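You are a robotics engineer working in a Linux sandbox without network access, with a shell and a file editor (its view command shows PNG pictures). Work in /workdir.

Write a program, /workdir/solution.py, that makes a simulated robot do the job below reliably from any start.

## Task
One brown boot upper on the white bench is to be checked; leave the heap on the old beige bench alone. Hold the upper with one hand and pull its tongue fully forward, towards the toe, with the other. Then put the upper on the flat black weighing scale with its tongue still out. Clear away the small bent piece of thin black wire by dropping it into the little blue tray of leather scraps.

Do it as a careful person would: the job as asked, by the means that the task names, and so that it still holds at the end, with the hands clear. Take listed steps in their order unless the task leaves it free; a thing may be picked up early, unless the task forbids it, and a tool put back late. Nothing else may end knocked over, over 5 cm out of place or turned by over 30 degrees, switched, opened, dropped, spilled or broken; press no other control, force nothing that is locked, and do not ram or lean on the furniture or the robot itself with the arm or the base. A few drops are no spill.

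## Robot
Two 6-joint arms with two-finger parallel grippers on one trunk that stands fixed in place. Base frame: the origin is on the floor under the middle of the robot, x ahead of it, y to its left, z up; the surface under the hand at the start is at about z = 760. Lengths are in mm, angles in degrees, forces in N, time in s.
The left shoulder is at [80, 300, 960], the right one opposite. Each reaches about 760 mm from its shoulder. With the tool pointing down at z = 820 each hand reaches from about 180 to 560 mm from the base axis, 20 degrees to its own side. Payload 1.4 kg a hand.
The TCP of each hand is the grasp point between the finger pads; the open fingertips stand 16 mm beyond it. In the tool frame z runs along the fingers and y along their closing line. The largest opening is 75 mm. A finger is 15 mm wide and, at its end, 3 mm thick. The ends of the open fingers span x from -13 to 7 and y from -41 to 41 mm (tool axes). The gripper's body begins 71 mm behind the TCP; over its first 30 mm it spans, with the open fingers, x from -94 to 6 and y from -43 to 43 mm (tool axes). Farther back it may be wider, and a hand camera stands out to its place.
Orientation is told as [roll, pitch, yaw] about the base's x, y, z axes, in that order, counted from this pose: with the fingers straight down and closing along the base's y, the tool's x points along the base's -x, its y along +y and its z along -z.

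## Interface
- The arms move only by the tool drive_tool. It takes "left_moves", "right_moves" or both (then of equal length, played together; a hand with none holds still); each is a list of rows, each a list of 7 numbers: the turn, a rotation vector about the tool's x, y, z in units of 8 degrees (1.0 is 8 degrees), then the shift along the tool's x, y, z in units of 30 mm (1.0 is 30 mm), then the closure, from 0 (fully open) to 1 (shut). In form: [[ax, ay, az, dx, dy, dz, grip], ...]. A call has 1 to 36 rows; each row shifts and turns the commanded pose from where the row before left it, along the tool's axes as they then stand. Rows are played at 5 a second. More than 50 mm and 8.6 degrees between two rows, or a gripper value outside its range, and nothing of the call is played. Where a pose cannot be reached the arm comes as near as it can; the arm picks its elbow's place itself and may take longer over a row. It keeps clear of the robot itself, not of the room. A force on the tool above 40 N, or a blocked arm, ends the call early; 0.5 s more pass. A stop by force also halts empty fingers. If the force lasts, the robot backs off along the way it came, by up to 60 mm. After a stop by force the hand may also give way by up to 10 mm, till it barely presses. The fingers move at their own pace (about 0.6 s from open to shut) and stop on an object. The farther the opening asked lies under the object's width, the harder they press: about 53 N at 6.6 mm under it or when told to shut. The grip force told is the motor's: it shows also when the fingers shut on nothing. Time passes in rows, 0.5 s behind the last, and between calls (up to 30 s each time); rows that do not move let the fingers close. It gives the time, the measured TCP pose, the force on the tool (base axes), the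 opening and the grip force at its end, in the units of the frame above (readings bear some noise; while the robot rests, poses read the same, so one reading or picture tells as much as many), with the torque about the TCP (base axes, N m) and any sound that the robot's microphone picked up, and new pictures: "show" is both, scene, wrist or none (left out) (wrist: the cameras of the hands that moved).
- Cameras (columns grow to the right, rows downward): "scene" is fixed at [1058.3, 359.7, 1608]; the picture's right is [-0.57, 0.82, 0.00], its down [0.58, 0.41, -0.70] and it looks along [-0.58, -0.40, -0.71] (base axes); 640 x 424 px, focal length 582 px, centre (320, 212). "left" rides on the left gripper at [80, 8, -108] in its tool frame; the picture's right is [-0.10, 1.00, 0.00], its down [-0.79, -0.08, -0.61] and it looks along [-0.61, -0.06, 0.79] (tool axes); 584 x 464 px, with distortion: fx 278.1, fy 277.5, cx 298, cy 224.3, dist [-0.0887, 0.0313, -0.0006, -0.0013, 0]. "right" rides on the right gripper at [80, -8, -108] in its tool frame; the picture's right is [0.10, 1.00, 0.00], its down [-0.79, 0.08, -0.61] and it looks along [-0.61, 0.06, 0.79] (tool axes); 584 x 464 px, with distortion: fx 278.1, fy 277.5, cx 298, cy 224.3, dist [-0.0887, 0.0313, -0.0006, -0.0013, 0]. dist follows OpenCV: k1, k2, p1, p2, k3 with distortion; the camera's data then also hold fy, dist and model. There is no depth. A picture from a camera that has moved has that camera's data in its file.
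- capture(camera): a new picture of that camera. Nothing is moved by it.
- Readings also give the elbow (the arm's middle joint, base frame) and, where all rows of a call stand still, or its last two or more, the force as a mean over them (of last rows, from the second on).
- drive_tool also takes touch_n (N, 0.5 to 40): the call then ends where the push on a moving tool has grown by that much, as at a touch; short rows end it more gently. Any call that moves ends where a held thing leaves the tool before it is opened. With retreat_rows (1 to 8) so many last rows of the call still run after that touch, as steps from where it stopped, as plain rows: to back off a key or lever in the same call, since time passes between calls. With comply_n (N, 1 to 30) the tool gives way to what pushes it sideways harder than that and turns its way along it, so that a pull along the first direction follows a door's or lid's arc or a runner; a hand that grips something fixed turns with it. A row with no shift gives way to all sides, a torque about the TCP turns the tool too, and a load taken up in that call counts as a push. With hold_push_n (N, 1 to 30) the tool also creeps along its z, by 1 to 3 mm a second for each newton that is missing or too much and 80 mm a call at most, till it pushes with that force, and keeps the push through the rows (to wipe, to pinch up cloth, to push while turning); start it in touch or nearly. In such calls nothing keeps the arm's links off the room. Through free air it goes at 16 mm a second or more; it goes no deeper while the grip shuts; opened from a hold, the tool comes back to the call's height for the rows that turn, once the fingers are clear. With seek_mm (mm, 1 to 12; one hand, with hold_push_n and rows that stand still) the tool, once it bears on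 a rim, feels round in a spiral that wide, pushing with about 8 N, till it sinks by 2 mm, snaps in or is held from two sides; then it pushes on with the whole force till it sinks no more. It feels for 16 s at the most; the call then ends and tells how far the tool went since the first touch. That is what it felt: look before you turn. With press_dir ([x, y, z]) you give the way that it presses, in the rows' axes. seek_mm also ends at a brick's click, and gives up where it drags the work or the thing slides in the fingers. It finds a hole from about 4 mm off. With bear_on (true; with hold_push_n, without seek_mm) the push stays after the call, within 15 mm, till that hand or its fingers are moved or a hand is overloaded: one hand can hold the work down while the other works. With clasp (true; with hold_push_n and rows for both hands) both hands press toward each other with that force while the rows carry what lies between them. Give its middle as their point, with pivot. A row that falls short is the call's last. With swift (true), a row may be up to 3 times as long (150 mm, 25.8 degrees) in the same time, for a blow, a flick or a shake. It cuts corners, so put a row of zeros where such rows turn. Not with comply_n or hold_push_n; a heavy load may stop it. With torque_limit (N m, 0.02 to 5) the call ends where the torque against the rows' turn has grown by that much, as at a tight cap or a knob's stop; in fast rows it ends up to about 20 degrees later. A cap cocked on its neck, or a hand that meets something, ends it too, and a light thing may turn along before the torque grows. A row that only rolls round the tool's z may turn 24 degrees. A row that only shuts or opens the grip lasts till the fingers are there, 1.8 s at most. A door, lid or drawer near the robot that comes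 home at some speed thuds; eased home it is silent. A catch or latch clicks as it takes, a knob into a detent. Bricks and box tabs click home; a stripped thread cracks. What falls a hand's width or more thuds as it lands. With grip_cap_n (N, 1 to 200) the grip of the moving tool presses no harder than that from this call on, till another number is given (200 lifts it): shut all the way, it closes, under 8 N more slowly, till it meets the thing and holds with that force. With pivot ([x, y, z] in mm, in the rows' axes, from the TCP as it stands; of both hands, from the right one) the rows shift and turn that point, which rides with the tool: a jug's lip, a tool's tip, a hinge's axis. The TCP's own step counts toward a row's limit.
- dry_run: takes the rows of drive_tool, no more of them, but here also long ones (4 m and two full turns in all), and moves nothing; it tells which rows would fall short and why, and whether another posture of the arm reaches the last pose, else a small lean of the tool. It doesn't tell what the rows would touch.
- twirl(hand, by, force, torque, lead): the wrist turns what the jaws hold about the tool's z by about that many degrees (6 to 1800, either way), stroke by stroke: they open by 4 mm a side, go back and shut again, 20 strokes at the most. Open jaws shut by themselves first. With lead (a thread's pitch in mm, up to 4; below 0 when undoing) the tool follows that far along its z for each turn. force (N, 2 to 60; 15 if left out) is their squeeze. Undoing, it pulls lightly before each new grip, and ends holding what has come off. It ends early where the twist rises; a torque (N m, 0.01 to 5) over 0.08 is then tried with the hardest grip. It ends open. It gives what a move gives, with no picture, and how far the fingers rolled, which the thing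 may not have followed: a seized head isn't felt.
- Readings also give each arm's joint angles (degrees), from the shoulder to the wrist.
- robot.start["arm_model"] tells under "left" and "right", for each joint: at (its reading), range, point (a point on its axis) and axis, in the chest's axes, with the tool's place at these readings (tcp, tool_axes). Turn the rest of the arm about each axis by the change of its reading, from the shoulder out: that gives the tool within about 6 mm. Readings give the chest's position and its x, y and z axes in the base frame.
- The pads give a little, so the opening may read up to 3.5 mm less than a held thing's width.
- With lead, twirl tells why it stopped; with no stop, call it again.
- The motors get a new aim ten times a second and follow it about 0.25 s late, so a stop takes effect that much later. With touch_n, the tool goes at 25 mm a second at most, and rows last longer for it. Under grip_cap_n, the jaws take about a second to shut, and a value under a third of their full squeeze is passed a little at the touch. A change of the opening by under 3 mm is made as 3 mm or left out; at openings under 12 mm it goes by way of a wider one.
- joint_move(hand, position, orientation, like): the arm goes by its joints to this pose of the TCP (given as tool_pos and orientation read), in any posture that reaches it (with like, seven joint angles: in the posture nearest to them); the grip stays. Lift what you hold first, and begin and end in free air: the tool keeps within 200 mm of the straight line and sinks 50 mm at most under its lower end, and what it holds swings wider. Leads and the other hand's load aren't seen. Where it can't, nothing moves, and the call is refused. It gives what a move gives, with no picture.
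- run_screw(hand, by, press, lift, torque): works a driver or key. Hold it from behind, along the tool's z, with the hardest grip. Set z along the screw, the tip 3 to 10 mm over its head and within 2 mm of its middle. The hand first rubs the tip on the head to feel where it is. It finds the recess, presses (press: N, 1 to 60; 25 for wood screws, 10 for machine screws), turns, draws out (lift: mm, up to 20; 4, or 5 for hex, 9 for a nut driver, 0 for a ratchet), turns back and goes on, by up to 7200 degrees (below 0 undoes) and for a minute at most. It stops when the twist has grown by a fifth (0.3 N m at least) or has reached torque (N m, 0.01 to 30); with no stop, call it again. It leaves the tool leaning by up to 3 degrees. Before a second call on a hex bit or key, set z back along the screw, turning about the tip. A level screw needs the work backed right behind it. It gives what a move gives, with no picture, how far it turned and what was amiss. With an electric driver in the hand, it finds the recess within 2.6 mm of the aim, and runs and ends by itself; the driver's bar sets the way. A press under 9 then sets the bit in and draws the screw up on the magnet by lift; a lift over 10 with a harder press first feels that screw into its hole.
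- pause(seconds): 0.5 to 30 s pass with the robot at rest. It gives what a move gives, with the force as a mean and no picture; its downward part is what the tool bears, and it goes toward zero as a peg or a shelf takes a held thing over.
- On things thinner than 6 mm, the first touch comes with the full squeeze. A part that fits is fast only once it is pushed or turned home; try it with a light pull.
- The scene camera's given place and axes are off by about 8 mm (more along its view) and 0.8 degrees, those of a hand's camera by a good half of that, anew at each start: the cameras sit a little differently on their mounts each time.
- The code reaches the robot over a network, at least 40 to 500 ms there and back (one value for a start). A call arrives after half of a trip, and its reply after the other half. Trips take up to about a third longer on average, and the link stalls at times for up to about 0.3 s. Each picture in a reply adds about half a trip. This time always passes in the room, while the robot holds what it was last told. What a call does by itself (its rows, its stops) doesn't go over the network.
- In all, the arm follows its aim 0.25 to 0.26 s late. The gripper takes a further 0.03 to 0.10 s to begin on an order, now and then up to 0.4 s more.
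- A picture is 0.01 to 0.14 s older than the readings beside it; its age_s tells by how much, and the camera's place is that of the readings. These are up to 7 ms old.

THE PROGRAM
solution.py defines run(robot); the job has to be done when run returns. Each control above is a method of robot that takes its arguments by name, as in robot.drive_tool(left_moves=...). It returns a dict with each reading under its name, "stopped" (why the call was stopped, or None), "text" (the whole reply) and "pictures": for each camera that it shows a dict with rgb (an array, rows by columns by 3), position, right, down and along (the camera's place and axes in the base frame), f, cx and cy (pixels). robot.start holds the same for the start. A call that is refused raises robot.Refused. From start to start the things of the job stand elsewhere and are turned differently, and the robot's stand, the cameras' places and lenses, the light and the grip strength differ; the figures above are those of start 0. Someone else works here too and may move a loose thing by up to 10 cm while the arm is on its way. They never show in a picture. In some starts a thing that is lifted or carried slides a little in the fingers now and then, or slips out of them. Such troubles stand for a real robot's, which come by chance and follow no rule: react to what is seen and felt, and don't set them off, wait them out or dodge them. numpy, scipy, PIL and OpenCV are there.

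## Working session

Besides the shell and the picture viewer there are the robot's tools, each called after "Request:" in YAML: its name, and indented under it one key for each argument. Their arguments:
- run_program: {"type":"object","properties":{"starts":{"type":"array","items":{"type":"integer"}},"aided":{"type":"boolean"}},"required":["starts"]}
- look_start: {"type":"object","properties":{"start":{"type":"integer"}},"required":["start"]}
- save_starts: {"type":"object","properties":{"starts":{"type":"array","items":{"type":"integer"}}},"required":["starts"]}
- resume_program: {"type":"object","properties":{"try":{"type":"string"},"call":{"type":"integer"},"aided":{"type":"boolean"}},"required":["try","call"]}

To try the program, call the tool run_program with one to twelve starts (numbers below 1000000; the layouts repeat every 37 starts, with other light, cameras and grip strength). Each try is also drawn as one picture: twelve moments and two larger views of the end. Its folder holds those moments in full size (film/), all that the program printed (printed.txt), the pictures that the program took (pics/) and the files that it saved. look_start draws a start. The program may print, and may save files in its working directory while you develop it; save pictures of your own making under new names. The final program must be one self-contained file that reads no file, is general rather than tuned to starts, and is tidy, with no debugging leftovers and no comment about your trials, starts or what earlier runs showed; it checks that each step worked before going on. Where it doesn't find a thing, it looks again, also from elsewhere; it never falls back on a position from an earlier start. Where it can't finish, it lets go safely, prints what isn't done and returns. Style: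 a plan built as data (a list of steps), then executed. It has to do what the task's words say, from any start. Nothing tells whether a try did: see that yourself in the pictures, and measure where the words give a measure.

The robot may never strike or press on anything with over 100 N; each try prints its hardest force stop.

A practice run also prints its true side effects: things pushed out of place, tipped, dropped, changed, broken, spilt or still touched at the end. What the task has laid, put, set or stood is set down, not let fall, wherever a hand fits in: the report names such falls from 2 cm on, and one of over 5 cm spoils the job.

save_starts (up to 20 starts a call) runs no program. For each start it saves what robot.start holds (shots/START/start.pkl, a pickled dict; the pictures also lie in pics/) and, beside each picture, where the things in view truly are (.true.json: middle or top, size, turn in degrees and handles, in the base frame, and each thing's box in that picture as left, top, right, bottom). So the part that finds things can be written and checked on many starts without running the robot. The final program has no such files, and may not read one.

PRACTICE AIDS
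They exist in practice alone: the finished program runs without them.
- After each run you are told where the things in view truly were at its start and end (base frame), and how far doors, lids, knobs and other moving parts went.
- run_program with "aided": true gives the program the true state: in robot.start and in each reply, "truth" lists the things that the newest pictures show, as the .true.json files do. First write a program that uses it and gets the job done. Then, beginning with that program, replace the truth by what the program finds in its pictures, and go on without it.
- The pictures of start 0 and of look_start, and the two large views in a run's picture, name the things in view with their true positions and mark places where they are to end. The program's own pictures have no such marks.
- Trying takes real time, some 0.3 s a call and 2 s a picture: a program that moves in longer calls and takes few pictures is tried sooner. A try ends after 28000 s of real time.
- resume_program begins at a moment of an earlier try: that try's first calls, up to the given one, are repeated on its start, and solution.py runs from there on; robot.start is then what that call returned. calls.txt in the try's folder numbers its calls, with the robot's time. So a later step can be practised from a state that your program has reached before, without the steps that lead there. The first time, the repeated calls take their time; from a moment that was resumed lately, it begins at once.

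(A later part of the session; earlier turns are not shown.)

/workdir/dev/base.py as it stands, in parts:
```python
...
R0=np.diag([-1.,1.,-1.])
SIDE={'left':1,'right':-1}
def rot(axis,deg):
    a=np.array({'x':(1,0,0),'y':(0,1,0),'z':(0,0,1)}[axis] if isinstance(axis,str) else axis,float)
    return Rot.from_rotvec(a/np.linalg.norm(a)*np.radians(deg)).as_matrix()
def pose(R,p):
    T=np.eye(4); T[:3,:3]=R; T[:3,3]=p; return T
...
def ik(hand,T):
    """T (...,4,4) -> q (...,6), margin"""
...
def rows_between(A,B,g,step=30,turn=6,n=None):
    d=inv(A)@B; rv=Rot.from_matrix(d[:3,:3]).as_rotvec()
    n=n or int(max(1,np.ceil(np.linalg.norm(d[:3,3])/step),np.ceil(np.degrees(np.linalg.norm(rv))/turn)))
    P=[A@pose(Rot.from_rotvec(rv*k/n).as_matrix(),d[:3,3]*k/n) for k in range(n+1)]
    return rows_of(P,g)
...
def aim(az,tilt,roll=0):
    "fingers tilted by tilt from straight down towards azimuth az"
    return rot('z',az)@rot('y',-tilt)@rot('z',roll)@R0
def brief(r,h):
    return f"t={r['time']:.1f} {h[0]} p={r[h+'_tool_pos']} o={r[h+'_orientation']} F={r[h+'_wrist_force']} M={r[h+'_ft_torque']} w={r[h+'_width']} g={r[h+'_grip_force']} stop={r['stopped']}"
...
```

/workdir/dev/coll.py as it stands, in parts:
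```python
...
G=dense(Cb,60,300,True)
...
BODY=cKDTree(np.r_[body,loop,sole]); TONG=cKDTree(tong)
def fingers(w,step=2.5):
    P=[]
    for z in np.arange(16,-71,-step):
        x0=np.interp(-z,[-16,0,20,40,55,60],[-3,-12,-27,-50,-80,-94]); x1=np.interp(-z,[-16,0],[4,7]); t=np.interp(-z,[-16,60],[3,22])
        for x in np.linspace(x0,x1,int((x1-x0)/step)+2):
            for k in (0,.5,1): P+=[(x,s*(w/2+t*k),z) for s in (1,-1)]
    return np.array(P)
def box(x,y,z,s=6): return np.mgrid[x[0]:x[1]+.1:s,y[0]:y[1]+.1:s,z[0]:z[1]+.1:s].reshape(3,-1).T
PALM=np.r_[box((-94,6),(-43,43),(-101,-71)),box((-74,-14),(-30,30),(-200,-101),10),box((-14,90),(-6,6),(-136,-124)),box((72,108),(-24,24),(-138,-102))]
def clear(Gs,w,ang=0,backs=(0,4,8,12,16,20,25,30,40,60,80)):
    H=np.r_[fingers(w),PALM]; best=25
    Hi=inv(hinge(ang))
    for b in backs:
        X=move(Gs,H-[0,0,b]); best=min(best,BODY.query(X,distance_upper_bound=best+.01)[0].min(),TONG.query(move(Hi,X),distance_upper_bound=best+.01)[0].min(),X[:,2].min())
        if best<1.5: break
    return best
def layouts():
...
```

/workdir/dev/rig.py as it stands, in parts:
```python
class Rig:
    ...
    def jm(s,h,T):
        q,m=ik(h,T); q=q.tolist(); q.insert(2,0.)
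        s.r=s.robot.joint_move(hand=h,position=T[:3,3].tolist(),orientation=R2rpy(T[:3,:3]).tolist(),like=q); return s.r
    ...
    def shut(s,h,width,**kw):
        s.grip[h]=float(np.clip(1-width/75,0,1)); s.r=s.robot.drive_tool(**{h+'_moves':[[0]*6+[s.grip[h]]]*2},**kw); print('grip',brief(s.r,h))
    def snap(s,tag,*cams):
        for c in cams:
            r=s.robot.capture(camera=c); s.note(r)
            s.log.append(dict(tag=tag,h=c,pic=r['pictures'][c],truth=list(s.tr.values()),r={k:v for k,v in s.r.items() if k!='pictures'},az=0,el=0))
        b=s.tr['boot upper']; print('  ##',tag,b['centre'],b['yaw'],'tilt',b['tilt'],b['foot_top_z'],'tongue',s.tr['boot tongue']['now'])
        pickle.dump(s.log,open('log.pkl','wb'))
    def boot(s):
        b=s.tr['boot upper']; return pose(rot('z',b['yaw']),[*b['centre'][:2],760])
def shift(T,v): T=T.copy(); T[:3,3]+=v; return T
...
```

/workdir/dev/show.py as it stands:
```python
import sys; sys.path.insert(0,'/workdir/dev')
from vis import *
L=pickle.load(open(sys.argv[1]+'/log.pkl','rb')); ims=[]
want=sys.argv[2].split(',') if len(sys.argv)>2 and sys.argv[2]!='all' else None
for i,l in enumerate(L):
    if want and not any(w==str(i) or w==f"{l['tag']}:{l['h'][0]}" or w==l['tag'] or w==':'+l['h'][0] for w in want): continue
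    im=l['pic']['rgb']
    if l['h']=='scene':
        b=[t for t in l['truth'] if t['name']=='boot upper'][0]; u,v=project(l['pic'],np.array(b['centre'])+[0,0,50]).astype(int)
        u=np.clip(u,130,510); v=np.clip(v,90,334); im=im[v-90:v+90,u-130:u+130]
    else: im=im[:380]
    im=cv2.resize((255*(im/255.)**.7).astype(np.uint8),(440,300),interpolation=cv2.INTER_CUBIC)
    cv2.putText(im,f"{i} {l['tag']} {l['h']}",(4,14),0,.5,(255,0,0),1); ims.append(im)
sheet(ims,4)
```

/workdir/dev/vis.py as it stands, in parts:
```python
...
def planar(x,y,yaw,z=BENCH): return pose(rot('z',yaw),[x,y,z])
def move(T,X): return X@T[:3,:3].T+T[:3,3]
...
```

```bash
cd /workdir/dev; export OMP_NUM_THREADS=1 OPENBLAS_NUM_THREADS=1; cat > g9.py <<'E'
from coll import *
np.set_printoptions(precision=0,suppress=True,linewidth=220)
F=np.diag([1,-1,1,1.])
def hand(w): return np.r_[fingers(w,4),PALM[::2],box((-84,-4),(-40,40),(-260,-180),16)]
HOLD=[((x,t),pose(aim(3,t),[x,31.5,z])) for x,z in ((-68,117),(-74,114)) for t in (45,50,55,60,65)]
print([k for k,_ in HOLD]); print(np.array([clear(H,40) for _,H in HOLD]))
trees=[cKDTree(move(H,hand(8))) for _,H in HOLD]
for az,y in ((75,-15),(75,-22),(85,-15)):
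  for t in (60,70,80):
    for w in (50,64):
        P=pose(aim(az,t),[-8 if y>-20 else -10,y,152]); X=np.concatenate([move(P,hand(w)-[0,0,b]) for b in (0,40,80)])
        print(az,y,t,w,'clear %.0f'%clear(P,w),np.array([tr.query(X)[0].min() for tr in trees]))
H=pose(aim(3,58),[-72,31.5,115])
def mg(B,H=H): return np.minimum(ik('left',B@H)[1],ik('left',B@H@pose(np.eye(3),[0,0,-70]))[1])
for s,d in enumerate(layouts()):
    p=d['kitchen scale pan']['top']
    print(s,'start %4.0f'%mg(d['B']),np.array([min(mg(planar(p[0],p[1],y,778)),mg(planar(p[0],p[1],y,810))) for y in (0,-15,-30,-45)]),p[:2])
xs=np.arange(340,641,30); ys=np.arange(-120,121,40)
for yaw in (-30,-60,-90,-110,-130):
    B=np.array([[planar(x,y,yaw) for x in xs] for y in ys]); print(yaw); print(np.maximum(mg(B),0))
E
python3 g9.py
```

```text
[(-68, 45), (-68, 50), (-68, 55), (-68, 60), (-68, 65), (-74, 45), (-74, 50), (-74, 55), (-74, 60), (-74, 65)]
[14. 14. 14. 14. 15. 15. 14. 13. 12. 10.]
75 -15 60 50 clear 12 [ 2. 10. 19. 26. 34.  7. 16. 24. 31. 39.]
75 -15 60 64 clear 18 [ 2.  4. 12. 20. 27.  2.  9. 18. 25. 32.]
75 -15 70 50 clear 11 [15. 16. 22. 31. 38. 16. 20. 28. 37. 44.]
75 -15 70 64 clear 18 [12. 13. 16. 24. 31. 13. 15. 21. 30. 37.]
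75 -15 80 50 clear 10 [27. 29. 32. 37. 38. 28. 30. 35. 41. 44.]
75 -15 80 64 clear 15 [23. 26. 28. 30. 31. 25. 27. 30. 35. 37.]
75 -22 60 50 clear 11 [ 9. 12. 20. 30. 36. 10. 17. 26. 34. 41.]
75 -22 60 64 clear 17 [ 6.  6. 14. 23. 30.  7. 11. 19. 29. 35.]
75 -22 70 50 clear 10 [21. 22. 26. 33. 39. 22. 25. 30. 38. 45.]
75 -22 70 64 clear 15 [19. 20. 21. 27. 33. 20. 21. 25. 32. 38.]
75 -22 80 50 clear 10 [32. 35. 37. 38. 39. 34. 36. 40. 44. 45.]
75 -22 80 64 clear 13 [25. 28. 30. 32. 33. 29. 33. 35. 38. 39.]
85 -15 60 50 clear 6 [ 9. 14. 23. 32. 37. 12. 19. 29. 36. 43.]
85 -15 60 64 clear 13 [ 8.  9. 16. 26. 31.  8. 13. 22. 31. 37.]
85 -15 70 50 clear 5 [23. 25. 30. 36. 37. 24. 28. 35. 42. 43.]
85 -15 70 64 clear 12 [22. 23. 26. 30. 31. 22. 24. 29. 35. 37.]
85 -15 80 50 clear 4 [30. 33. 34. 36. 37. 35. 38. 40. 42. 43.]
85 -15 80 64 clear 11 [23. 26. 28. 30. 31. 28. 32. 34. 35. 37.]
0 start   41 [21. 21. 29. 39.] [490.0, 210.0]
1 start -267 [34. 38. 50. 38.] [575.0, 260.0]
2 start   51 [23. 27. 39. 35.] [518.0, 263.0]
3 start -526 [41. 39. 46. 47.] [584.0, 160.0]
4 start -276 [23. 30. 42. 33.] [518.0, 305.0]
5 start   51 [11. 13. 22. 32.] [418.0, 256.0]
6 start   27 [16. 20. 32. 33.] [468.0, 271.0]
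7 start   53 [30. 31. 40. 41.] [547.0, 210.0]
8 start -300 [33. 30. 36. 47.] [536.0, 160.0]
9 start   41 [28. 29. 37. 41.] [534.0, 210.0]
10 start   39 [11. 13. 22. 32.] [418.0, 255.0]
11 start   41 [32. 33. 41. 41.] [555.0, 210.0]
12 start   38 [11. 13. 21. 32.] [418.0, 246.0]
13 start -371 [35. 32. 38. 47.] [549.0, 160.0]
14 start   51 [27. 23. 28. 41.] [497.0, 160.0]
15 start   50 [17. 25. 37. 31.] [468.0, 319.0]
16 start -385 [19. 18. 26. 38.] [469.0, 210.0]
17 start   -4 [28. 28. 37. 41.] [533.0, 210.0]
18 start -339 [19. 18. 25. 39.] [468.0, 201.0]
19 start   40 [29. 33. 45. 37.] [551.0, 260.0]
20 start -363 [36. 37. 46. 42.] [575.0, 210.0]
21 start -394 [46. 47. 57. 43.] [624.0, 210.0]
22 start   43 [35. 36. 45. 42.] [573.0, 210.0]
23 start   53 [36. 37. 46. 42.] [577.0, 210.0]
24 start -315 [31. 31. 40. 41.] [548.0, 210.0]
25 start -383 [25. 25. 34. 40.] [515.0, 210.0]
26 start   36 [28. 29. 37. 41.] [534.0, 210.0]
27 start   54 [22. 26. 37. 35.] [510.0, 260.0]
28 start   28 [23. 26. 38. 36.] [514.0, 260.0]
29 start -456 [42. 41. 47. 48.] [590.0, 160.0]
30 start   51 [29. 30. 39. 41.] [541.0, 210.0]
31 start -303 [39. 40. 50. 42.] [592.0, 210.0]
32 start -297 [25. 25. 33. 40.] [513.0, 210.0]
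33 start -413 [29. 30. 39. 41.] [542.0, 210.0]
34 start -362 [19. 19. 27. 38.] [474.0, 210.0]
35 start   52 [29. 30. 39. 41.] [541.0, 210.0]
36 start -284 [18. 18. 27. 37.] [468.0, 221.0]
-30
[[39. 40. 42. 45. 48. 52. 57. 63. 69. 69. 59.]
 [30. 31. 34. 37. 40. 45. 50. 55. 62. 68. 68.]
 [23. 24. 26. 30. 34. 38. 43. 49. 55. 62. 70.]
 [16. 18. 20. 24. 28. 33. 38. 44. 51. 57. 65.]
 [11. 13. 15. 19. 23. 28. 34. 40. 47. 54. 61.]
 [ 7.  9. 12. 16. 20. 25. 31. 37. 44. 51. 59.]
 [ 3.  8. 11. 14. 19. 24. 30. 36. 43. 50. 58.]]
-60
[[30. 34. 40. 45. 51. 58. 64. 63. 61. 52. 36.]
 [25. 29. 35. 40. 47. 54. 60. 59. 58. 57. 46.]
 [21. 26. 31. 37. 44. 50. 56. 55. 54. 53. 52.]
 [18. 23. 29. 35. 42. 49. 51. 50. 50. 49. 49.]
 [18. 23. 29. 35. 41. 47. 46. 46. 46. 46. 45.]
 [18. 24. 30. 36. 42. 42. 42. 42. 42. 42. 42.]
 [19. 25. 32. 37. 37. 38. 38. 38. 39. 39. 39.]]
-90
[[42. 41. 40. 39. 38. 37. 36. 16.  0.  0.  0.]
 [39. 38. 37. 36. 35. 35. 34. 28.  0.  0.  0.]
 [35. 34. 34. 33. 33. 33. 33. 30.  0.  0.  0.]
 [32. 32. 32. 31. 31. 31. 31. 23.  0.  0.  0.]
 [30. 30. 30. 30. 30. 29. 23. 12.  0.  0.  0.]
 [23. 24. 25. 26. 24. 19. 12.  0.  0.  0.  0.]
 [10. 12. 14. 15. 13.  8.  0.  0.  0.  0.  0.]]
-110
[[31. 31. 27. 14.  0.  0.  0.  0.  0.  0.  0.]
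 [30. 29. 21. 10.  0.  0.  0.  0.  0.  0.  0.]
 [27. 21. 14.  3.  0.  0.  0.  0.  0.  0.  0.]
 [16. 13.  6.  0.  0.  0.  0.  0.  0.  0.  0.]
 [ 6.  4.  0.  0.  0.  0.  0.  0.  0.  0.  0.]
 [ 0.  0.  0.  0.  0.  0.  0.  0.  0.  0.  0.]
 [ 0.  0.  0.  0.  0.  0.  0.  0.  0.  0.  0.]]
-130
[[0. 0. 0. 0. 0. 0. 0. 0. 0. 0. 0.]
 [0. 0. 0. 0. 0. 0. 0. 0. 0. 0. 0.]
 [0. 0. 0. 0. 0. 0. 0. 0. 0. 0. 0.]
 [0. 0. 0. 0. 0. 0. 0. 0. 0. 0. 0.]
 [0. 0. 0. 0. 0. 0. 0. 0. 0. 0. 0.]
 [0. 0. 0. 0. 0. 0. 0. 0. 0. 0. 0.]
 [0. 0. 0. 0. 0. 0. 0. 0. 0. 0. 0.]]
```

```bash
cd /workdir/dev; export OMP_NUM_THREADS=1 OPENBLAS_NUM_THREADS=1; cat > g10.py <<'E'
from coll import *
np.set_printoptions(precision=0,suppress=True,linewidth=220)
F=np.diag([1,-1,1,1.])
print(np.round(G[[0,6,12,18,24,30]][:,[38,44,50,56,62,69,75]].transpose(0,2,1)))
L=layouts(); H=np.r_[fingers(0),PALM]
def flank(x,lean,tilt,toe=0):
    R=rot('z',180+toe)@rot('x',lean)@rot('y',-tilt)@R0
    return pose(R,np.array([x,53,26])-R@[0,0,14])
for x in (40,60):
 for toe in (0,15):
  for lean in (20,30,40):
    for tilt in (25,35,45,55,62):
        P=flank(x,lean,tilt,toe); X=move(P,H); up=H[:,2]<-12
        d=BODY.query(X)[0]; dt=TONG.query(X)[0].min()
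        ms=[[min(ik(h,pose(np.eye(3),[-dx,0,dz])@L[s]['B']@g)[1] for dx,dz in ((0,0),(40,60),(L[s]['B'][0,3]-460,0))) for s in (3,29,21,25)] for h,g in (('left',F@P@F),('right',P))]
        print(x,toe,lean,tilt,'dir',np.round(P[:3,2]*100),'tip %.0f rest %.0f tongue %.0f zmin %.0f ymin %.0f'%(d[~up].min(),d[up].min(),dt,X[up,2].min(),X[:,1].min()),np.array(ms[0]),np.array(ms[1]))
E
python3 g10.py
```

```text
[[[ 80.  65.  49.  34.  18.  -0. -16.]
  [ 52.  52.  52.  51.  50.  48.  46.]
  [ 20.  19.  18.  18.  18.  19.  19.]]

 [[ 76.  61.  47.  32.  16.  -1. -17.]
  [ 52.  52.  52.  52.  50.  48.  45.]
  [ 25.  24.  24.  24.  26.  28.  29.]]

 [[ 72.  58.  44.  29.  15.  -2. -17.]
  [ 51.  51.  51.  51.  50.  48.  46.]
  [ 30.  30.  30.  32.  34.  37.  40.]]

 [[ 68.  54.  41.  27.  13.  -3. -17.]
  [ 48.  48.  48.  49.  49.  48.  46.]
  [ 36.  36.  38.  40.  43.  48.  51.]]

 [[ 63.  50.  37.  24.  11.  -4. -17.]
  [ 45.  45.  44.  45.  47.  47.  45.]
  [ 42.  43.  45.  49.  52.  57.  61.]]

 [[ 57.  46.  34.  21.   9.  -5. -17.]
  [ 42.  41.  41.  41.  43.  43.  43.]
  [ 48.  49.  52.  55.  60.  66.  71.]]]
40 0 20 25 dir [-42. -31. -85.] tip 0 rest 9 tongue 16 zmin 43 ymin 41 [-73.  -2.  55.  61.] [-37.  31.  57.  48.]
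40 0 20 35 dir [-57. -28. -77.] tip 0 rest 7 tongue 30 zmin 40 ymin 38 [-39.  41.  47.  59.] [17. 42. 50. 40.]
40 0 20 45 dir [-71. -24. -66.] tip 0 rest 4 tongue 31 zmin 23 ymin 32 [-9. 50. 38. 49.] [30. 33. 43. 33.]
40 0 20 55 dir [-82. -20. -54.] tip 0 rest 1 tongue 33 zmin -3 ymin 23 [28. 46. 32. 42.] [22. 26. 37. 28.]
40 0 20 62 dir [-88. -16. -44.] tip 0 rest 0 tongue 34 zmin -21 ymin 16 [38. 43. 27. 34.] [17. 21. 35. 25.]
40 0 30 25 dir [-42. -45. -78.] tip 0 rest 13 tongue 32 zmin 40 ymin 49 [-51.  31.  53.  65.] [-34.  37.  51.  42.]
40 0 30 35 dir [-57. -41. -71.] tip 0 rest 10 tongue 35 zmin 37 ymin 48 [-18.  50.  43.  54.] [22. 39. 43. 33.]
40 0 30 45 dir [-71. -35. -61.] tip 0 rest 6 tongue 36 zmin 19 ymin 35 [22. 44. 34. 45.] [28. 30. 37. 27.]
40 0 30 55 dir [-82. -29. -50.] tip 0 rest 3 tongue 37 zmin -5 ymin 21 [40. 40. 28. 37.] [21. 24. 33. 23.]
40 0 30 62 dir [-88. -23. -41.] tip 0 rest 1 tongue 38 zmin -21 ymin 12 [42. 33. 18. 25.] [ 9. 12. 26. 19.]
40 0 40 25 dir [-42. -58. -69.] tip 0 rest 16 tongue 39 zmin 36 ymin 48 [-32.  43.  49.  59.] [-31.  42.  46.  36.]
40 0 40 35 dir [-57. -53. -63.] tip 0 rest 13 tongue 40 zmin 34 ymin 48 [-0. 43. 39. 50.] [25. 37. 38. 29.]
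40 0 40 45 dir [-71. -45. -54.] tip 0 rest 9 tongue 40 zmin 15 ymin 38 [36. 38. 32. 42.] [27. 28. 32. 23.]
40 0 40 55 dir [-82. -37. -44.] tip 0 rest 5 tongue 39 zmin -6 ymin 21 [36. 29. 20. 27.] [16. 17. 23. 15.]
40 0 40 62 dir [-88. -30. -36.] tip 0 rest 2 tongue 39 zmin -21 ymin 8 [29. 22.  8. 17.] [ 1.  3. 14.  5.]
40 15 20 25 dir [-33. -41. -85.] tip 0 rest 13 tongue 8 zmin 43 ymin 42 [-86. -16.  45.  52.] [-61.  -2.  49.  51.]
40 15 20 35 dir [-48. -42. -77.] tip 0 rest 11 tongue 29 zmin 40 ymin 49 [-46.  36.  50.  62.] [-16.  46.  51.  41.]
40 15 20 45 dir [-62. -42. -66.] tip 0 rest 9 tongue 32 zmin 23 ymin 49 [-9. 48. 40. 51.] [34. 36. 41. 32.]
40 15 20 55 dir [-74. -40. -54.] tip 0 rest 6 tongue 34 zmin -3 ymin 49 [32. 41. 31. 42.] [25. 27. 34. 25.]
40 15 20 62 dir [-81. -38. -44.] tip 0 rest 4 tongue 36 zmin -21 ymin 48 [40. 33. 23. 30.] [19. 20. 27. 20.]
40 15 30 25 dir [-29. -55. -78.] tip 0 rest 17 tongue 19 zmin 40 ymin 49 [-74.  -5.  45.  53.] [-69.  -5.  54.  48.]
40 15 30 35 dir [-45. -54. -71.] tip 0 rest 15 tongue 34 zmin 37 ymin 49 [-34.  43.  49.  60.] [-23.  45.  47.  37.]
40 15 30 45 dir [-59. -52. -61.] tip 0 rest 12 tongue 36 zmin 19 ymin 49 [ 6. 44. 38. 49.] [32. 35. 38. 28.]
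40 15 30 55 dir [-72. -49. -50.] tip 0 rest 9 tongue 38 zmin -5 ymin 49 [38. 37. 30. 39.] [26. 27. 31. 22.]
40 15 30 62 dir [-79. -46. -41.] tip 0 rest 6 tongue 39 zmin -21 ymin 48 [31. 25. 17. 25.] [16. 15. 19. 11.]
40 15 40 25 dir [-26. -67. -69.] tip 0 rest 20 tongue 36 zmin 36 ymin 49 [-64.  13.  45.  50.] [-77. -10.  54.  45.]
40 15 40 35 dir [-42. -66. -63.] tip 0 rest 18 tongue 39 zmin 34 ymin 49 [-25.  47.  48.  53.] [-29.  43.  44.  35.]
40 15 40 45 dir [-57. -62. -54.] tip 0 rest 15 tongue 40 zmin 15 ymin 49 [21. 41. 38. 48.] [27. 35. 35. 26.]
40 15 40 55 dir [-70. -57. -44.] tip 0 rest 11 tongue 41 zmin -6 ymin 48 [31. 26. 25. 32.] [27. 25. 22. 15.]
40 15 40 62 dir [-77. -52. -36.] tip 0 rest 9 tongue 41 zmin -21 ymin 48 [21. 16. 10. 19.] [11.  9. 10.  1.]
60 0 20 25 dir [-42. -31. -85.] tip 0 rest 12 tongue 31 zmin 43 ymin 41 [-56.  28.  53.  64.] [-18.  45.  54.  44.]
60 0 20 35 dir [-57. -28. -77.] tip 0 rest 9 tongue 36 zmin 40 ymin 38 [-22.  51.  42.  54.] [35. 38. 46. 36.]
60 0 20 45 dir [-71. -24. -66.] tip 0 rest 5 tongue 38 zmin 23 ymin 32 [19. 47. 34. 45.] [25. 29. 39. 29.]
60 0 20 55 dir [-82. -20. -54.] tip 0 rest 1 tongue 39 zmin -3 ymin 23 [40. 43. 28. 38.] [18. 22. 34. 25.]
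60 0 20 62 dir [-88. -16. -44.] tip 0 rest 1 tongue 41 zmin -21 ymin 16 [42. 41. 25. 32.] [13. 18. 32. 23.]
60 0 30 25 dir [-42. -45. -78.] tip 0 rest 15 tongue 39 zmin 40 ymin 49 [-34.  43.  48.  59.] [-14.  45.  47.  37.]
60 0 30 35 dir [-57. -41. -71.] tip 0 rest 12 tongue 40 zmin 37 ymin 48 [-1. 46. 38. 49.] [33. 34. 39. 29.]
60 0 30 45 dir [-71. -35. -61.] tip 0 rest 8 tongue 41 zmin 19 ymin 35 [37. 40. 30. 41.] [23. 26. 33. 23.]
60 0 30 55 dir [-82. -29. -50.] tip 0 rest 4 tongue 42 zmin -5 ymin 21 [46. 37. 24. 35.] [16. 19. 29. 20.]
60 0 30 62 dir [-88. -23. -41.] tip 0 rest 1 tongue 43 zmin -21 ymin 12 [42. 33. 15. 23.] [ 5.  9. 25. 17.]
60 0 40 25 dir [-42. -58. -69.] tip 0 rest 17 tongue 43 zmin 36 ymin 48 [-14.  46.  44.  55.] [-11.  42.  41.  32.]
60 0 40 35 dir [-57. -53. -63.] tip 0 rest 14 tongue 43 zmin 34 ymin 48 [30. 40. 34. 45.] [31. 32. 34. 24.]
60 0 40 45 dir [-71. -45. -54.] tip 0 rest 10 tongue 43 zmin 15 ymin 38 [42. 35. 27. 37.] [22. 23. 28. 19.]
60 0 40 55 dir [-82. -37. -44.] tip 0 rest 6 tongue 44 zmin -6 ymin 21 [35. 28. 16. 24.] [12. 13. 21. 13.]
60 0 40 62 dir [-88. -30. -36.] tip 0 rest 3 tongue 44 zmin -21 ymin 8 [29. 20.  4. 13.] [-5. -2. 12.  3.]
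60 15 20 25 dir [-33. -41. -85.] tip 0 rest 15 tongue 24 zmin 43 ymin 42 [-69.  10.  55.  58.] [-41.  30.  57.  47.]
60 15 20 35 dir [-48. -42. -77.] tip 0 rest 13 tongue 35 zmin 40 ymin 49 [-29.  47.  45.  57.] [14. 41. 46. 37.]
60 15 20 45 dir [-62. -42. -66.] tip 0 rest 10 tongue 38 zmin 23 ymin 49 [19. 45. 35. 46.] [29. 31. 37. 28.]
60 15 20 55 dir [-74. -40. -54.] tip 0 rest 7 tongue 40 zmin -3 ymin 49 [44. 38. 27. 38.] [20. 23. 31. 21.]
60 15 20 62 dir [-81. -38. -44.] tip 0 rest 5 tongue 42 zmin -21 ymin 48 [39. 32. 20. 27.] [15. 16. 26. 18.]
60 15 30 25 dir [-29. -55. -78.] tip 0 rest 18 tongue 33 zmin 40 ymin 49 [-56.  26.  55.  60.] [-49.  27.  53.  43.]
60 15 30 35 dir [-45. -54. -71.] tip 0 rest 16 tongue 39 zmin 37 ymin 49 [-17.  48.  44.  55.] [-3. 41. 42. 33.]
60 15 30 45 dir [-59. -52. -61.] tip 0 rest 13 tongue 41 zmin 19 ymin 49 [30. 40. 34. 44.] [30. 30. 34. 24.]
60 15 30 55 dir [-72. -49. -50.] tip 0 rest 10 tongue 43 zmin -5 ymin 49 [40. 34. 26. 36.] [21. 22. 28. 18.]
60 15 30 62 dir [-79. -46. -41.] tip 0 rest 7 tongue 43 zmin -21 ymin 48 [30. 23. 14. 22.] [11. 11. 17.  8.]
60 15 40 25 dir [-26. -67. -69.] tip 0 rest 21 tongue 41 zmin 36 ymin 49 [-46.  34.  49.  50.] [-57.  23.  49.  40.]
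60 15 40 35 dir [-42. -66. -63.] tip 0 rest 18 tongue 42 zmin 34 ymin 49 [-6. 44. 43. 53.] [-10.  41.  39.  30.]
60 15 40 45 dir [-57. -62. -54.] tip 0 rest 15 tongue 43 zmin 15 ymin 49 [37. 37. 33. 43.] [31. 31. 31. 22.]
60 15 40 55 dir [-70. -57. -44.] tip 0 rest 12 tongue 43 zmin -6 ymin 48 [29. 24. 21. 28.] [22. 21. 19. 11.]
60 15 40 62 dir [-77. -52. -36.] tip 0 rest 9 tongue 43 zmin -21 ymin 48 [20. 13.  6. 15.] [ 6.  4.  7. -3.]
```

```bash
cd /workdir; cat > dev/e7.py <<'E'
F=np.diag([1,-1,1,1.])
def flank(y,x=58,lean=40,tilt=37,toe=4):
    R=rot('z',180+toe)@rot('x',lean)@rot('y',-tilt)@R0
    return pose(R,np.array([x,y,27])-R@[0,0,14])
def both(g,T,tag,n=None,**kw):
    n=n or int(max(np.linalg.norm(T[h][:3,3]-g.T(h)[:3,3]) for h in T)/15)+1
    g.r=g.robot.drive_tool(**{h+'_moves':rows_between(g.T(h),T[h],g.grip[h],n=n) for h in T},**kw)
    print(tag,[np.round(g.T(h)[:3,3]-T[h][:3,3]).tolist() for h in T]); print(brief(g.r,'left')); print(brief(g.r,'right'))
def run(robot):
    g=Rig(robot); g.snap('start','scene'); B=g.boot(); x=B[0,3]
    def at(B,y,dz=0): return dict(left=shift(B@F@flank(y)@F,[0,0,dz]),right=shift(B@flank(y),[0,0,dz]))
    for h,T in at(B,80,90).items(): g.jm(h,shift(T,[-60,0,0])); g.shut(h,0)
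    both(g,at(B,75,30),'pre'); g.snap('pre','scene','left','right'); B=g.boot()
    both(g,at(B,70),'beside'); both(g,at(B,70),'beside'); g.snap('beside','scene','left','right')
    if x>650:
        both(g,at(B,50),'in'); both(g,at(B,42),'in'); g.snap('in','scene')
        for k in range(4):
            both(g,{h:shift(g.T(h),[(460-x)/4,(-20-B[1,3])/4,0]) for h in SIDE},'drag'); g.snap('drag','scene')
    else:
        both(g,at(B,50),'in'); g.snap('in','scene')
        for k in range(3):
            mid=(g.T('left')[:3,3]+g.T('right')[:3,3])/2
            both(g,{h:shift(g.T(h),[(460-x)/3,(-20-B[1,3])/3,0]) for h in SIDE},'drag',clasp=True,hold_push_n=6); g.snap('drag','scene')
    both(g,{h:shift(g.T(h),[0,30*SIDE[h],5]) for h in SIDE},'out'); g.snap('out','scene')
E
cat dev/base.py dev/rig.py dev/e7.py > solution.py
```

```text
(no output)
```

Request:
run_program:
  starts: [3,21]
  aided: true

```text
start 3: the program ran to its end; ended at 22 s after 27 calls; force stops 0; side effects: none; picture: runs/012_start3/film.png
truly, at the start (base frame, mm): boot upper middle [724.0, -94.0, 827.0], turned -175.0 degrees; boot tongue middle [721.0, -93.0, 869.0], turned to -0.0 degrees (shut 0.0, open 75.0); kitchen scale pan top [584.0, 160.0, 778.0], turned -90.0 degrees; bent wire tie middle [631.0, -216.0, 774.0], turned 141.0 degrees; scrap tray middle [782.0, -279.0, 777.0], turned 49.0 degrees; count key middle [610.0, 315.0, 816.0], slid to -0.0 (shut 0.0, open 6.0); zero key middle [610.0, 283.0, 816.0], slid to -0.0 (shut 0.0, open 6.0); kitchen scale tare button middle [480.0, 105.0, 779.0], slid to -0.0 (shut 0.0, open 2.0); kitchen scale middle [566.0, 160.0, 769.0], turned -90.0 degrees; strip of arrow stickers middle [313.0, -295.0, 764.0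], its own corners [[298.0, -206.0, 760.0], [282.0, -380.0, 760.0], [325.0, -384.0, 771.0], [341.0, -210.0, 771.0]], 89% lying open
truly, at the end (base frame, mm): boot upper middle [705.0, -12.0, 827.0], turned -175.0 degrees; boot tongue middle [702.0, -11.0, 869.0], turned to -0.0 degrees (shut 0.0, open 75.0); kitchen scale pan top [584.0, 160.0, 778.0], turned -90.0 degrees; bent wire tie middle [631.0, -216.0, 774.0], turned 141.0 degrees; scrap tray middle [782.0, -279.0, 777.0], turned 49.0 degrees; kitchen scale tare button middle [480.0, 105.0, 779.0], slid to -0.0 (shut 0.0, open 2.0); strip of arrow stickers middle [313.0, -295.0, 764.0], its own corners [[298.0, -206.0, 760.0], [282.0, -380.0, 760.0], [325.0, -384.0, 771.0], [341.0, -210.0, 771.0]], 89% lying open; kitchen scale middle [566.0, 160.0, 769.0], turned -90.0 degrees; zero key middle [610.0, 283.0, 816.0], slid to -0.0 (shut 0.0, open 6.0); long white string middle [419.0, -436.0, 761.0]; count key middle [610.0, 315.0, 816.0], slid to -0.0 (shut 0.0, open 6.0); leather offcut middle [760.0, -249.0, 765.0], turned 57.0 degrees; leather offcut middle [773.0, -270.0, 765.0], turned 40.0 degrees
truly, parts that move: boot tongue turns from 0 (shut) to 75 (open) degrees: -0 at the start, -0 to -0 on the way, -0 at the end; count key slides from 0 (shut) to 6 (open) mm: -0 at the start, -0 to -0 on the way, -0 at the end; zero key slides from 0 (shut) to 6 (open) mm: -0 at the start, -0 to -0 on the way, -0 at the end; kitchen scale tare button slides from 0 (shut) to 2 (open) mm: -0 at the start, -0 to -0 on the way, -0 at the end
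easured one
  ## beside [703.0, -13.0, 827.0] -179.0 tilt 0 [760.0, 894.0] tongue -0.0
in [[15.0, -7.0, 48.0], [-0.0, -2.0, 1.0]]
t=12.9 l p=[650.2, 7.9, 843.6] o=[-52.5, -30.6, 31.2] F=[-7.3, 4.1, 7.8] M=[-0.07, -0.01, -0.05] w=0.0 g=42.2 stop=None
t=12.9 r p=[649.6, -100.9, 796.3] o=[46.7, -27.3, -14.7] F=[5.7, 0.6, -0.3] M=[0.02, 0.04, 0.05] w=0.0 g=45.7 stop=None
in [[20.0, -5.0, 45.0], [0.0, -1.0, -1.0]]
t=14.3 l p=[656.3, 2.0, 840.8] o=[-53.3, -30.8, 32.1] F=[-2.1, 3.1, 13.1] M=[-0.01, 0.02, -0.11] w=0.0 g=42.3 stop=None
t=14.3 r p=[649.1, -92.0, 795.0] o=[46.1, -27.5, -14.7] F=[0.0, 0.5, 0.4] M=[0.0, 0.03, 0.07] w=0.0 g=46.1 stop=None
  ## in [715.0, -20.0, 827.0] 180.0 tilt 0 [760.0, 894.0] tongue -0.0
drag [[2.0, -9.0, -16.0], [-2.0, -0.0, -8.0]]
t=15.9 l p=[592.3, -3.3, 824.4] o=[-52.8, -30.4, 33.4] F=[3.6, -2.6, 5.6] M=[-0.02, -0.02, 0.03] w=0.0 g=42.2 stop=None
t=15.9 r p=[581.0, -88.8, 786.6] o=[45.6, -26.8, -14.5] F=[5.7, 0.2, -2.5] M=[-0.02, 0.05, 0.05] w=0.0 g=45.4 stop=None
  ## drag [705.0, -12.0, 827.0] -175.0 tilt 1 [759.0, 896.0] tongue -0.0
drag [[-24.0, 21.0, -41.0], [0.0, 2.0, 1.0]]
t=17.6 l p=[502.6, 20.9, 783.7] o=[-42.5, -26.0, 29.6] F=[6.1, -0.6, -0.8] M=[-0.01, 0.06, 0.03] w=0.0 g=42.1 stop=None
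t=17.6 r p=[515.1, -83.4, 788.0] o=[45.7, -27.0, -14.5] F=[6.1, 1.8, -3.3] M=[0.01, 0.08, 0.05] w=0.0 g=45.8 stop=None
  ## drag [705.0, -12.0, 827.0] -175.0 tilt 0 [760.0, 894.0] tongue -0.0
drag [[-5.0, 2.0, 0.0], [1.0, -0.0, 0.0]]
t=19.3 l p=[431.9, 26.2, 784.0] o=[-41.1, -25.5, 28.5] F=[5.3, -3.0, -3.5] M=[0.0, 0.0, 0.01] w=0.0 g=41.8 stop=None
t=19.3 r p=[450.3, -80.3, 788.2] o=[45.6, -27.0, -14.5] F=[3.5, 0.7, -3.2] M=[0.02, 0.05, 0.04] w=0.0 g=46.4 stop=None
  ## drag [705.0, -12.0, 827.0] -175.0 tilt 0 [760.0, 894.0] tongue -0.0
drag [[-3.0, 1.0, -0.0], [-0.0, 1.0, -1.0]]
t=21.0 l p=[362.5, 30.5, 783.8] o=[-40.4, -24.9, 28.1] F=[4.9, -2.7, -3.0] M=[0.14, 0.21, -0.09] w=0.0 g=42.1 stop=None
t=21.0 r p=[383.8, -75.4, 787.6] o=[45.6, -27.1, -14.5] F=[4.9, -0.1, -3.1] M=[-0.02, 0.08, 0.06] w=0.0 g=46.1 stop=None
  ## drag [705.0, -12.0, 827.0] -175.0 tilt 0 [760.0, 894.0] tongue -0.0
out [[-7.0, 0.0, -6.0], [1.0, 3.0, 2.0]]
t=22.3 l p=[355.2, 60.8, 783.2] o=[-39.1, -24.1, 27.1] F=[1.9, -2.2, -4.3] M=[-0.06, -0.07, 0.07] w=0.0 g=42.6 stop=None
t=22.3 r p=[384.9, -102.0, 794.5] o=[45.9, -27.7, -15.0] F=[2.7, 2.6, -2.8] M=[-0.05, 0.0, -0.09] w=0.0 g=46.0 stop=None
  ## out [705.0, -12.0, 827.0] -175.0 tilt 0 [760.0, 894.0] tongue -0.0

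start 21: the program ran to its end; ended at 18 s after 24 calls; force stops 0; side effects: none; picture: runs/012_start21/film.png
truly, at the start (base frame, mm): boot upper middle [610.0, 13.0, 827.0], turned 176.0 degrees; boot tongue middle [608.0, 14.0, 869.0], turned to -0.0 degrees (shut 0.0, open 75.0); kitchen scale pan top [624.0, 210.0, 778.0], turned -90.0 degrees; bent wire tie middle [560.0, -182.0, 774.0], turned -151.0 degrees; scrap tray middle [758.0, -154.0, 777.0], turned 47.0 degrees; strip of arrow stickers middle [363.0, -245.0, 764.0], its own corners [[348.0, -156.0, 760.0], [332.0, -330.0, 760.0], [375.0, -334.0, 771.0], [391.0, -159.0, 771.0]], 89% lying open; kitchen scale tare button middle [520.0, 155.0, 779.0], slid to -0.0 (shut 0.0, open 2.0); long white string middle [469.0, -386.0, 761.0]
truly, at the end (base frame, mm): boot upper middle [660.0, 13.0, 827.0], turned 179.0 degrees; boot tongue middle [658.0, 14.0, 869.0], turned to -0.0 degrees (shut 0.0, open 75.0); kitchen scale pan top [624.0, 210.0, 778.0], turned -90.0 degrees; bent wire tie middle [560.0, -182.0, 774.0], turned -151.0 degrees; scrap tray middle [758.0, -154.0, 777.0], turned 47.0 degrees; kitchen scale tare button middle [520.0, 155.0, 779.0], slid to -0.0 (shut 0.0, open 2.0); strip of arrow stickers middle [363.0, -245.0, 764.0], its own corners [[348.0, -156.0, 760.0], [332.0, -330.0, 760.0], [375.0, -334.0, 771.0], [391.0, -159.0, 771.0]], 89% lying open; kitchen scale middle [606.0, 210.0, 769.0], turned -90.0 degrees; leather offcut middle [737.0, -123.0, 765.0], turned 55.0 degrees; long white string middle [469.0, -386.0, 761.0]; leather offcut middle [749.0, -145.0, 765.0], turned 38.0 degrees; leather offcut middle [772.0, -155.0, 765.0],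 turned 48.0 degrees; leather offcut middle [785.0, -177.0, 765.0], turned 46.0 degrees; zero key middle [660.0, 333.0, 816.0], slid to -0.0 (shut 0.0, open 6.0); count key middle [660.0, 365.0, 816.0], slid to -0.0 (shut 0.0, open 6.0)
truly, parts that move: boot tongue turns from 0 (shut) to 75 (open) degrees: -0 at the start, -0 to -0 on the way, -0 at the end; kitchen scale tare button slides from 0 (shut) to 2 (open) mm: -0 at the start, -0 to -0 on the way, -0 at the end; zero key slides from 0 (shut) to 6 (open) mm: -0 at the start, -0 to -0 on the way, -0 at the end; count key slides from 0 (shut) to 6 (open) mm: -0 at the start, -0 to -0 on the way, -0 at the end
0] w=0.0 g=41.2 stop=None
  ## pre [660.0, 21.0, 827.0] 176.0 tilt 0 [760.0, 894.0] tongue -0.0
beside [[1.0, 1.0, 2.0], [0.0, 2.0, 2.0]]
t=9.6 l p=[600.5, 104.5, 797.9] o=[-46.6, -27.8, 18.0] F=[-7.1, 0.4, 0.3] M=[0.01, -0.05, 0.07] w=0.0 g=36.4 stop=None
t=9.6 r p=[589.0, -49.6, 797.4] o=[47.2, -27.8, -26.1] F=[-8.7, -2.8, 3.1] M=[0.02, -0.07, -0.05] w=0.0 g=40.9 stop=None
beside [[-0.0, 1.0, -1.0], [0.0, -1.0, 0.0]]
t=10.4 l p=[599.3, 104.1, 794.4] o=[-46.4, -27.5, 17.9] F=[-8.9, 1.7, 2.5] M=[0.0, 0.06, 0.02] w=0.0 g=37.1 stop=None
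t=10.4 r p=[589.1, -52.5, 796.0] o=[46.4, -27.7, -25.7] F=[-1.6, -0.4, 0.0] M=[0.06, 0.0, -0.04] w=0.0 g=40.9 stop=None
  ## beside [660.0, 21.0, 827.0] 176.0 tilt 0 [760.0, 894.0] tongue -0.0
in [[1.0, 5.0, 0.0], [2.0, -6.0, 1.0]]
t=11.8 l p=[599.0, 87.8, 795.8] o=[-46.3, -27.4, 17.8] F=[-5.7, 2.8, 2.7] M=[0.0, 0.0, -0.06] w=0.0 g=36.9 stop=None
t=11.8 r p=[592.3, -38.0, 796.4] o=[46.2, -27.7, -25.8] F=[-6.7, -3.2, 2.0] M=[0.02, -0.09, 0.06] w=0.0 g=40.6 stop=None
  ## in [661.0, 20.0, 827.0] 176.0 tilt 0 [760.0, 894.0] tongue -0.0
drag [[4.0, -8.0, -10.0], [-1.0, 8.0, -15.0]]
t=13.4 l p=[552.8, 66.3, 786.1] o=[-45.6, -27.3, 18.2] F=[6.5, 0.1, -2.5] M=[0.05, 0.06, -0.01] w=0.0 g=36.3 stop=None
t=13.4 r p=[541.4, -43.8, 781.8] o=[44.0, -26.7, -25.4] F=[4.8, 0.1, -2.1] M=[-0.1, 0.01, -0.01] w=0.0 g=41.2 stop=None
  ## drag [661.0, 13.0, 827.0] 179.0 tilt 0 [760.0, 894.0] tongue -0.0
drag [[-7.0, -19.0, 0.0], [-1.0, 18.0, 2.0]]
t=15.0 l p=[496.1, 34.0, 786.4] o=[-46.2, -26.5, 17.2] F=[6.6, -1.6, -2.3] M=[0.02, 0.07, -0.09] w=0.0 g=36.5 stop=None
t=15.0 r p=[490.2, -39.8, 783.4] o=[44.7, -26.3, -24.7] F=[5.3, 1.0, -2.4] M=[-0.04, 0.08, 0.04] w=0.0 g=40.5 stop=None
  ## drag [660.0, 13.0, 827.0] 179.0 tilt 0 [760.0, 894.0] tongue -0.0
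drag [[-1.0, -12.0, -1.0], [1.0, 12.0, 1.0]]
t=16.5 l p=[445.5, 8.6, 785.6] o=[-46.1, -26.6, 17.1] F=[4.3, -1.8, -2.5] M=[0.03, 0.13, -0.07] w=0.0 g=36.8 stop=None
t=16.5 r p=[441.3, -41.2, 784.1] o=[44.7, -26.4, -24.8] F=[4.2, 0.3, -3.4] M=[-0.01, 0.06, 0.03] w=0.0 g=41.1 stop=None
  ## drag [660.0, 13.0, 827.0] 179.0 tilt 0 [760.0, 894.0] tongue -0.0
out [[-2.0, -3.0, 1.0], [-2.0, 3.0, -1.0]]
t=17.9 l p=[443.9, 35.8, 791.6] o=[-46.1, -26.6, 17.7] F=[2.8, -2.3, -3.3] M=[0.06, 0.04, 0.09] w=0.0 g=37.0 stop=None
t=17.9 r p=[438.9, -68.4, 787.9] o=[44.7, -26.2, -25.2] F=[3.0, 2.0, -2.5] M=[-0.05, 0.09, -0.08] w=0.0 g=41.1 stop=None
  ## out [660.0, 13.0, 827.0] 179.0 tilt 0 [760.0, 894.0] tongue -0.0
```

```bash
cd /workdir; cat runs/012_start3/printed.txt | cut -c1-170 | head -32; python3 dev/show.py runs/012_start3 "pre,beside,in,drag"
```

```text
  ## start [724.0, -94.0, 827.0] -175.0 tilt 0 [760.0, 894.0] tongue -0.0
grip t=2.6 l p=[591.2, -13.5, 892.2] o=[-46.8, -28.1, 27.0] F=[0.9, -0.2, 2.0] M=[0.03, 0.05, -0.04] w=0.0 g=42.0 stop=None
grip t=5.2 r p=[606.8, -189.1, 888.9] o=[46.4, -27.9, -17.1] F=[-2.7, -0.1, 0.0] M=[-0.03, -0.01, -0.03] w=0.0 g=46.0 stop=None
pre [[7.0, -10.0, 32.0], [-1.0, -0.0, 1.0]]
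t=7.0 l p=[657.9, -27.8, 857.6] o=[-51.6, -29.1, 28.2] F=[-13.1, 5.0, 5.6] M=[-0.05, -0.08, 0.05] w=0.0 g=42.2 stop=None
t=7.0 r p=[664.8, -182.6, 826.3] o=[46.6, -27.7, -16.9] F=[-11.4, -0.7, 0.7] M=[-0.04, -0.06, 0.06] w=0.0 g=45.8 stop=None
  ## pre [708.0, -34.0, 827.0] -173.0 tilt 0 [760.0, 894.0] tongue -0.0
beside [[15.0, -31.0, 45.0], [-0.0, 2.0, 3.0]]
t=9.3 l p=[647.8, 4.6, 840.7] o=[-56.1, -31.4, 30.5] F=[2.4, -6.1, 7.4] M=[-0.05, 0.02, 0.05] w=0.0 g=42.3 stop=None
t=9.3 r p=[651.9, -117.3, 798.7] o=[46.5, -27.2, -14.7] F=[-8.5, -1.6, 2.8] M=[0.01, -0.01, 0.06] w=0.0 g=46.4 stop=None
beside [[15.0, -20.0, 52.0], [1.0, 1.0, 3.0]]
t=11.2 l p=[648.6, 15.0, 847.8] o=[-57.3, -30.9, 31.9] F=[-6.1, 2.7, 4.0] M=[-0.17, -0.1, 0.0] w=0.0 g=42.1 stop=stopped in row 4 (left hand): the arm was blocked (hand o
t=11.2 r p=[653.0, -118.5, 798.2] o=[46.6, -27.4, -14.8] F=[0.1, -0.5, -0.4] M=[-0.01, 0.03, 0.01] w=0.0 g=46.5 stop=stopped in row 4 (left hand): the arm was blocked (ha
  ## beside [703.0, -13.0, 827.0] -179.0 tilt 0 [760.0, 894.0] tongue -0.0
in [[15.0, -7.0, 48.0], [-0.0, -2.0, 1.0]]
t=12.9 l p=[650.2, 7.9, 843.6] o=[-52.5, -30.6, 31.2] F=[-7.3, 4.1, 7.8] M=[-0.07, -0.01, -0.05] w=0.0 g=42.2 stop=None
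t=12.9 r p=[649.6, -100.9, 796.3] o=[46.7, -27.3, -14.7] F=[5.7, 0.6, -0.3] M=[0.02, 0.04, 0.05] w=0.0 g=45.7 stop=None
in [[20.0, -5.0, 45.0], [0.0, -1.0, -1.0]]
t=14.3 l p=[656.3, 2.0, 840.8] o=[-53.3, -30.8, 32.1] F=[-2.1, 3.1, 13.1] M=[-0.01, 0.02, -0.11] w=0.0 g=42.3 stop=None
t=14.3 r p=[649.1, -92.0, 795.0] o=[46.1, -27.5, -14.7] F=[0.0, 0.5, 0.4] M=[0.0, 0.03, 0.07] w=0.0 g=46.1 stop=None
  ## in [715.0, -20.0, 827.0] 180.0 tilt 0 [760.0, 894.0] tongue -0.0
drag [[2.0, -9.0, -16.0], [-2.0, -0.0, -8.0]]
t=15.9 l p=[592.3, -3.3, 824.4] o=[-52.8, -30.4, 33.4] F=[3.6, -2.6, 5.6] M=[-0.02, -0.02, 0.03] w=0.0 g=42.2 stop=None
t=15.9 r p=[581.0, -88.8, 786.6] o=[45.6, -26.8, -14.5] F=[5.7, 0.2, -2.5] M=[-0.02, 0.05, 0.05] w=0.0 g=45.4 stop=None
  ## drag [705.0, -12.0, 827.0] -175.0 tilt 1 [759.0, 896.0] tongue -0.0
drag [[-24.0, 21.0, -41.0], [0.0, 2.0, 1.0]]
t=17.6 l p=[502.6, 20.9, 783.7] o=[-42.5, -26.0, 29.6] F=[6.1, -0.6, -0.8] M=[-0.01, 0.06, 0.03] w=0.0 g=42.1 stop=None
t=17.6 r p=[515.1, -83.4, 788.0] o=[45.7, -27.0, -14.5] F=[6.1, 1.8, -3.3] M=[0.01, 0.08, 0.05] w=0.0 g=45.8 stop=None
  ## drag [705.0, -12.0, 827.0] -175.0 tilt 0 [760.0, 894.0] tongue -0.0
drag [[-5.0, 2.0, 0.0], [1.0, -0.0, 0.0]]
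t=19.3 l p=[431.9, 26.2, 784.0] o=[-41.1, -25.5, 28.5] F=[5.3, -3.0, -3.5] M=[0.0, 0.0, 0.01] w=0.0 g=41.8 stop=None
t=19.3 r p=[450.3, -80.3, 788.2] o=[45.6, -27.0, -14.5] F=[3.5, 0.7, -3.2] M=[0.02, 0.05, 0.04] w=0.0 g=46.4 stop=None
```

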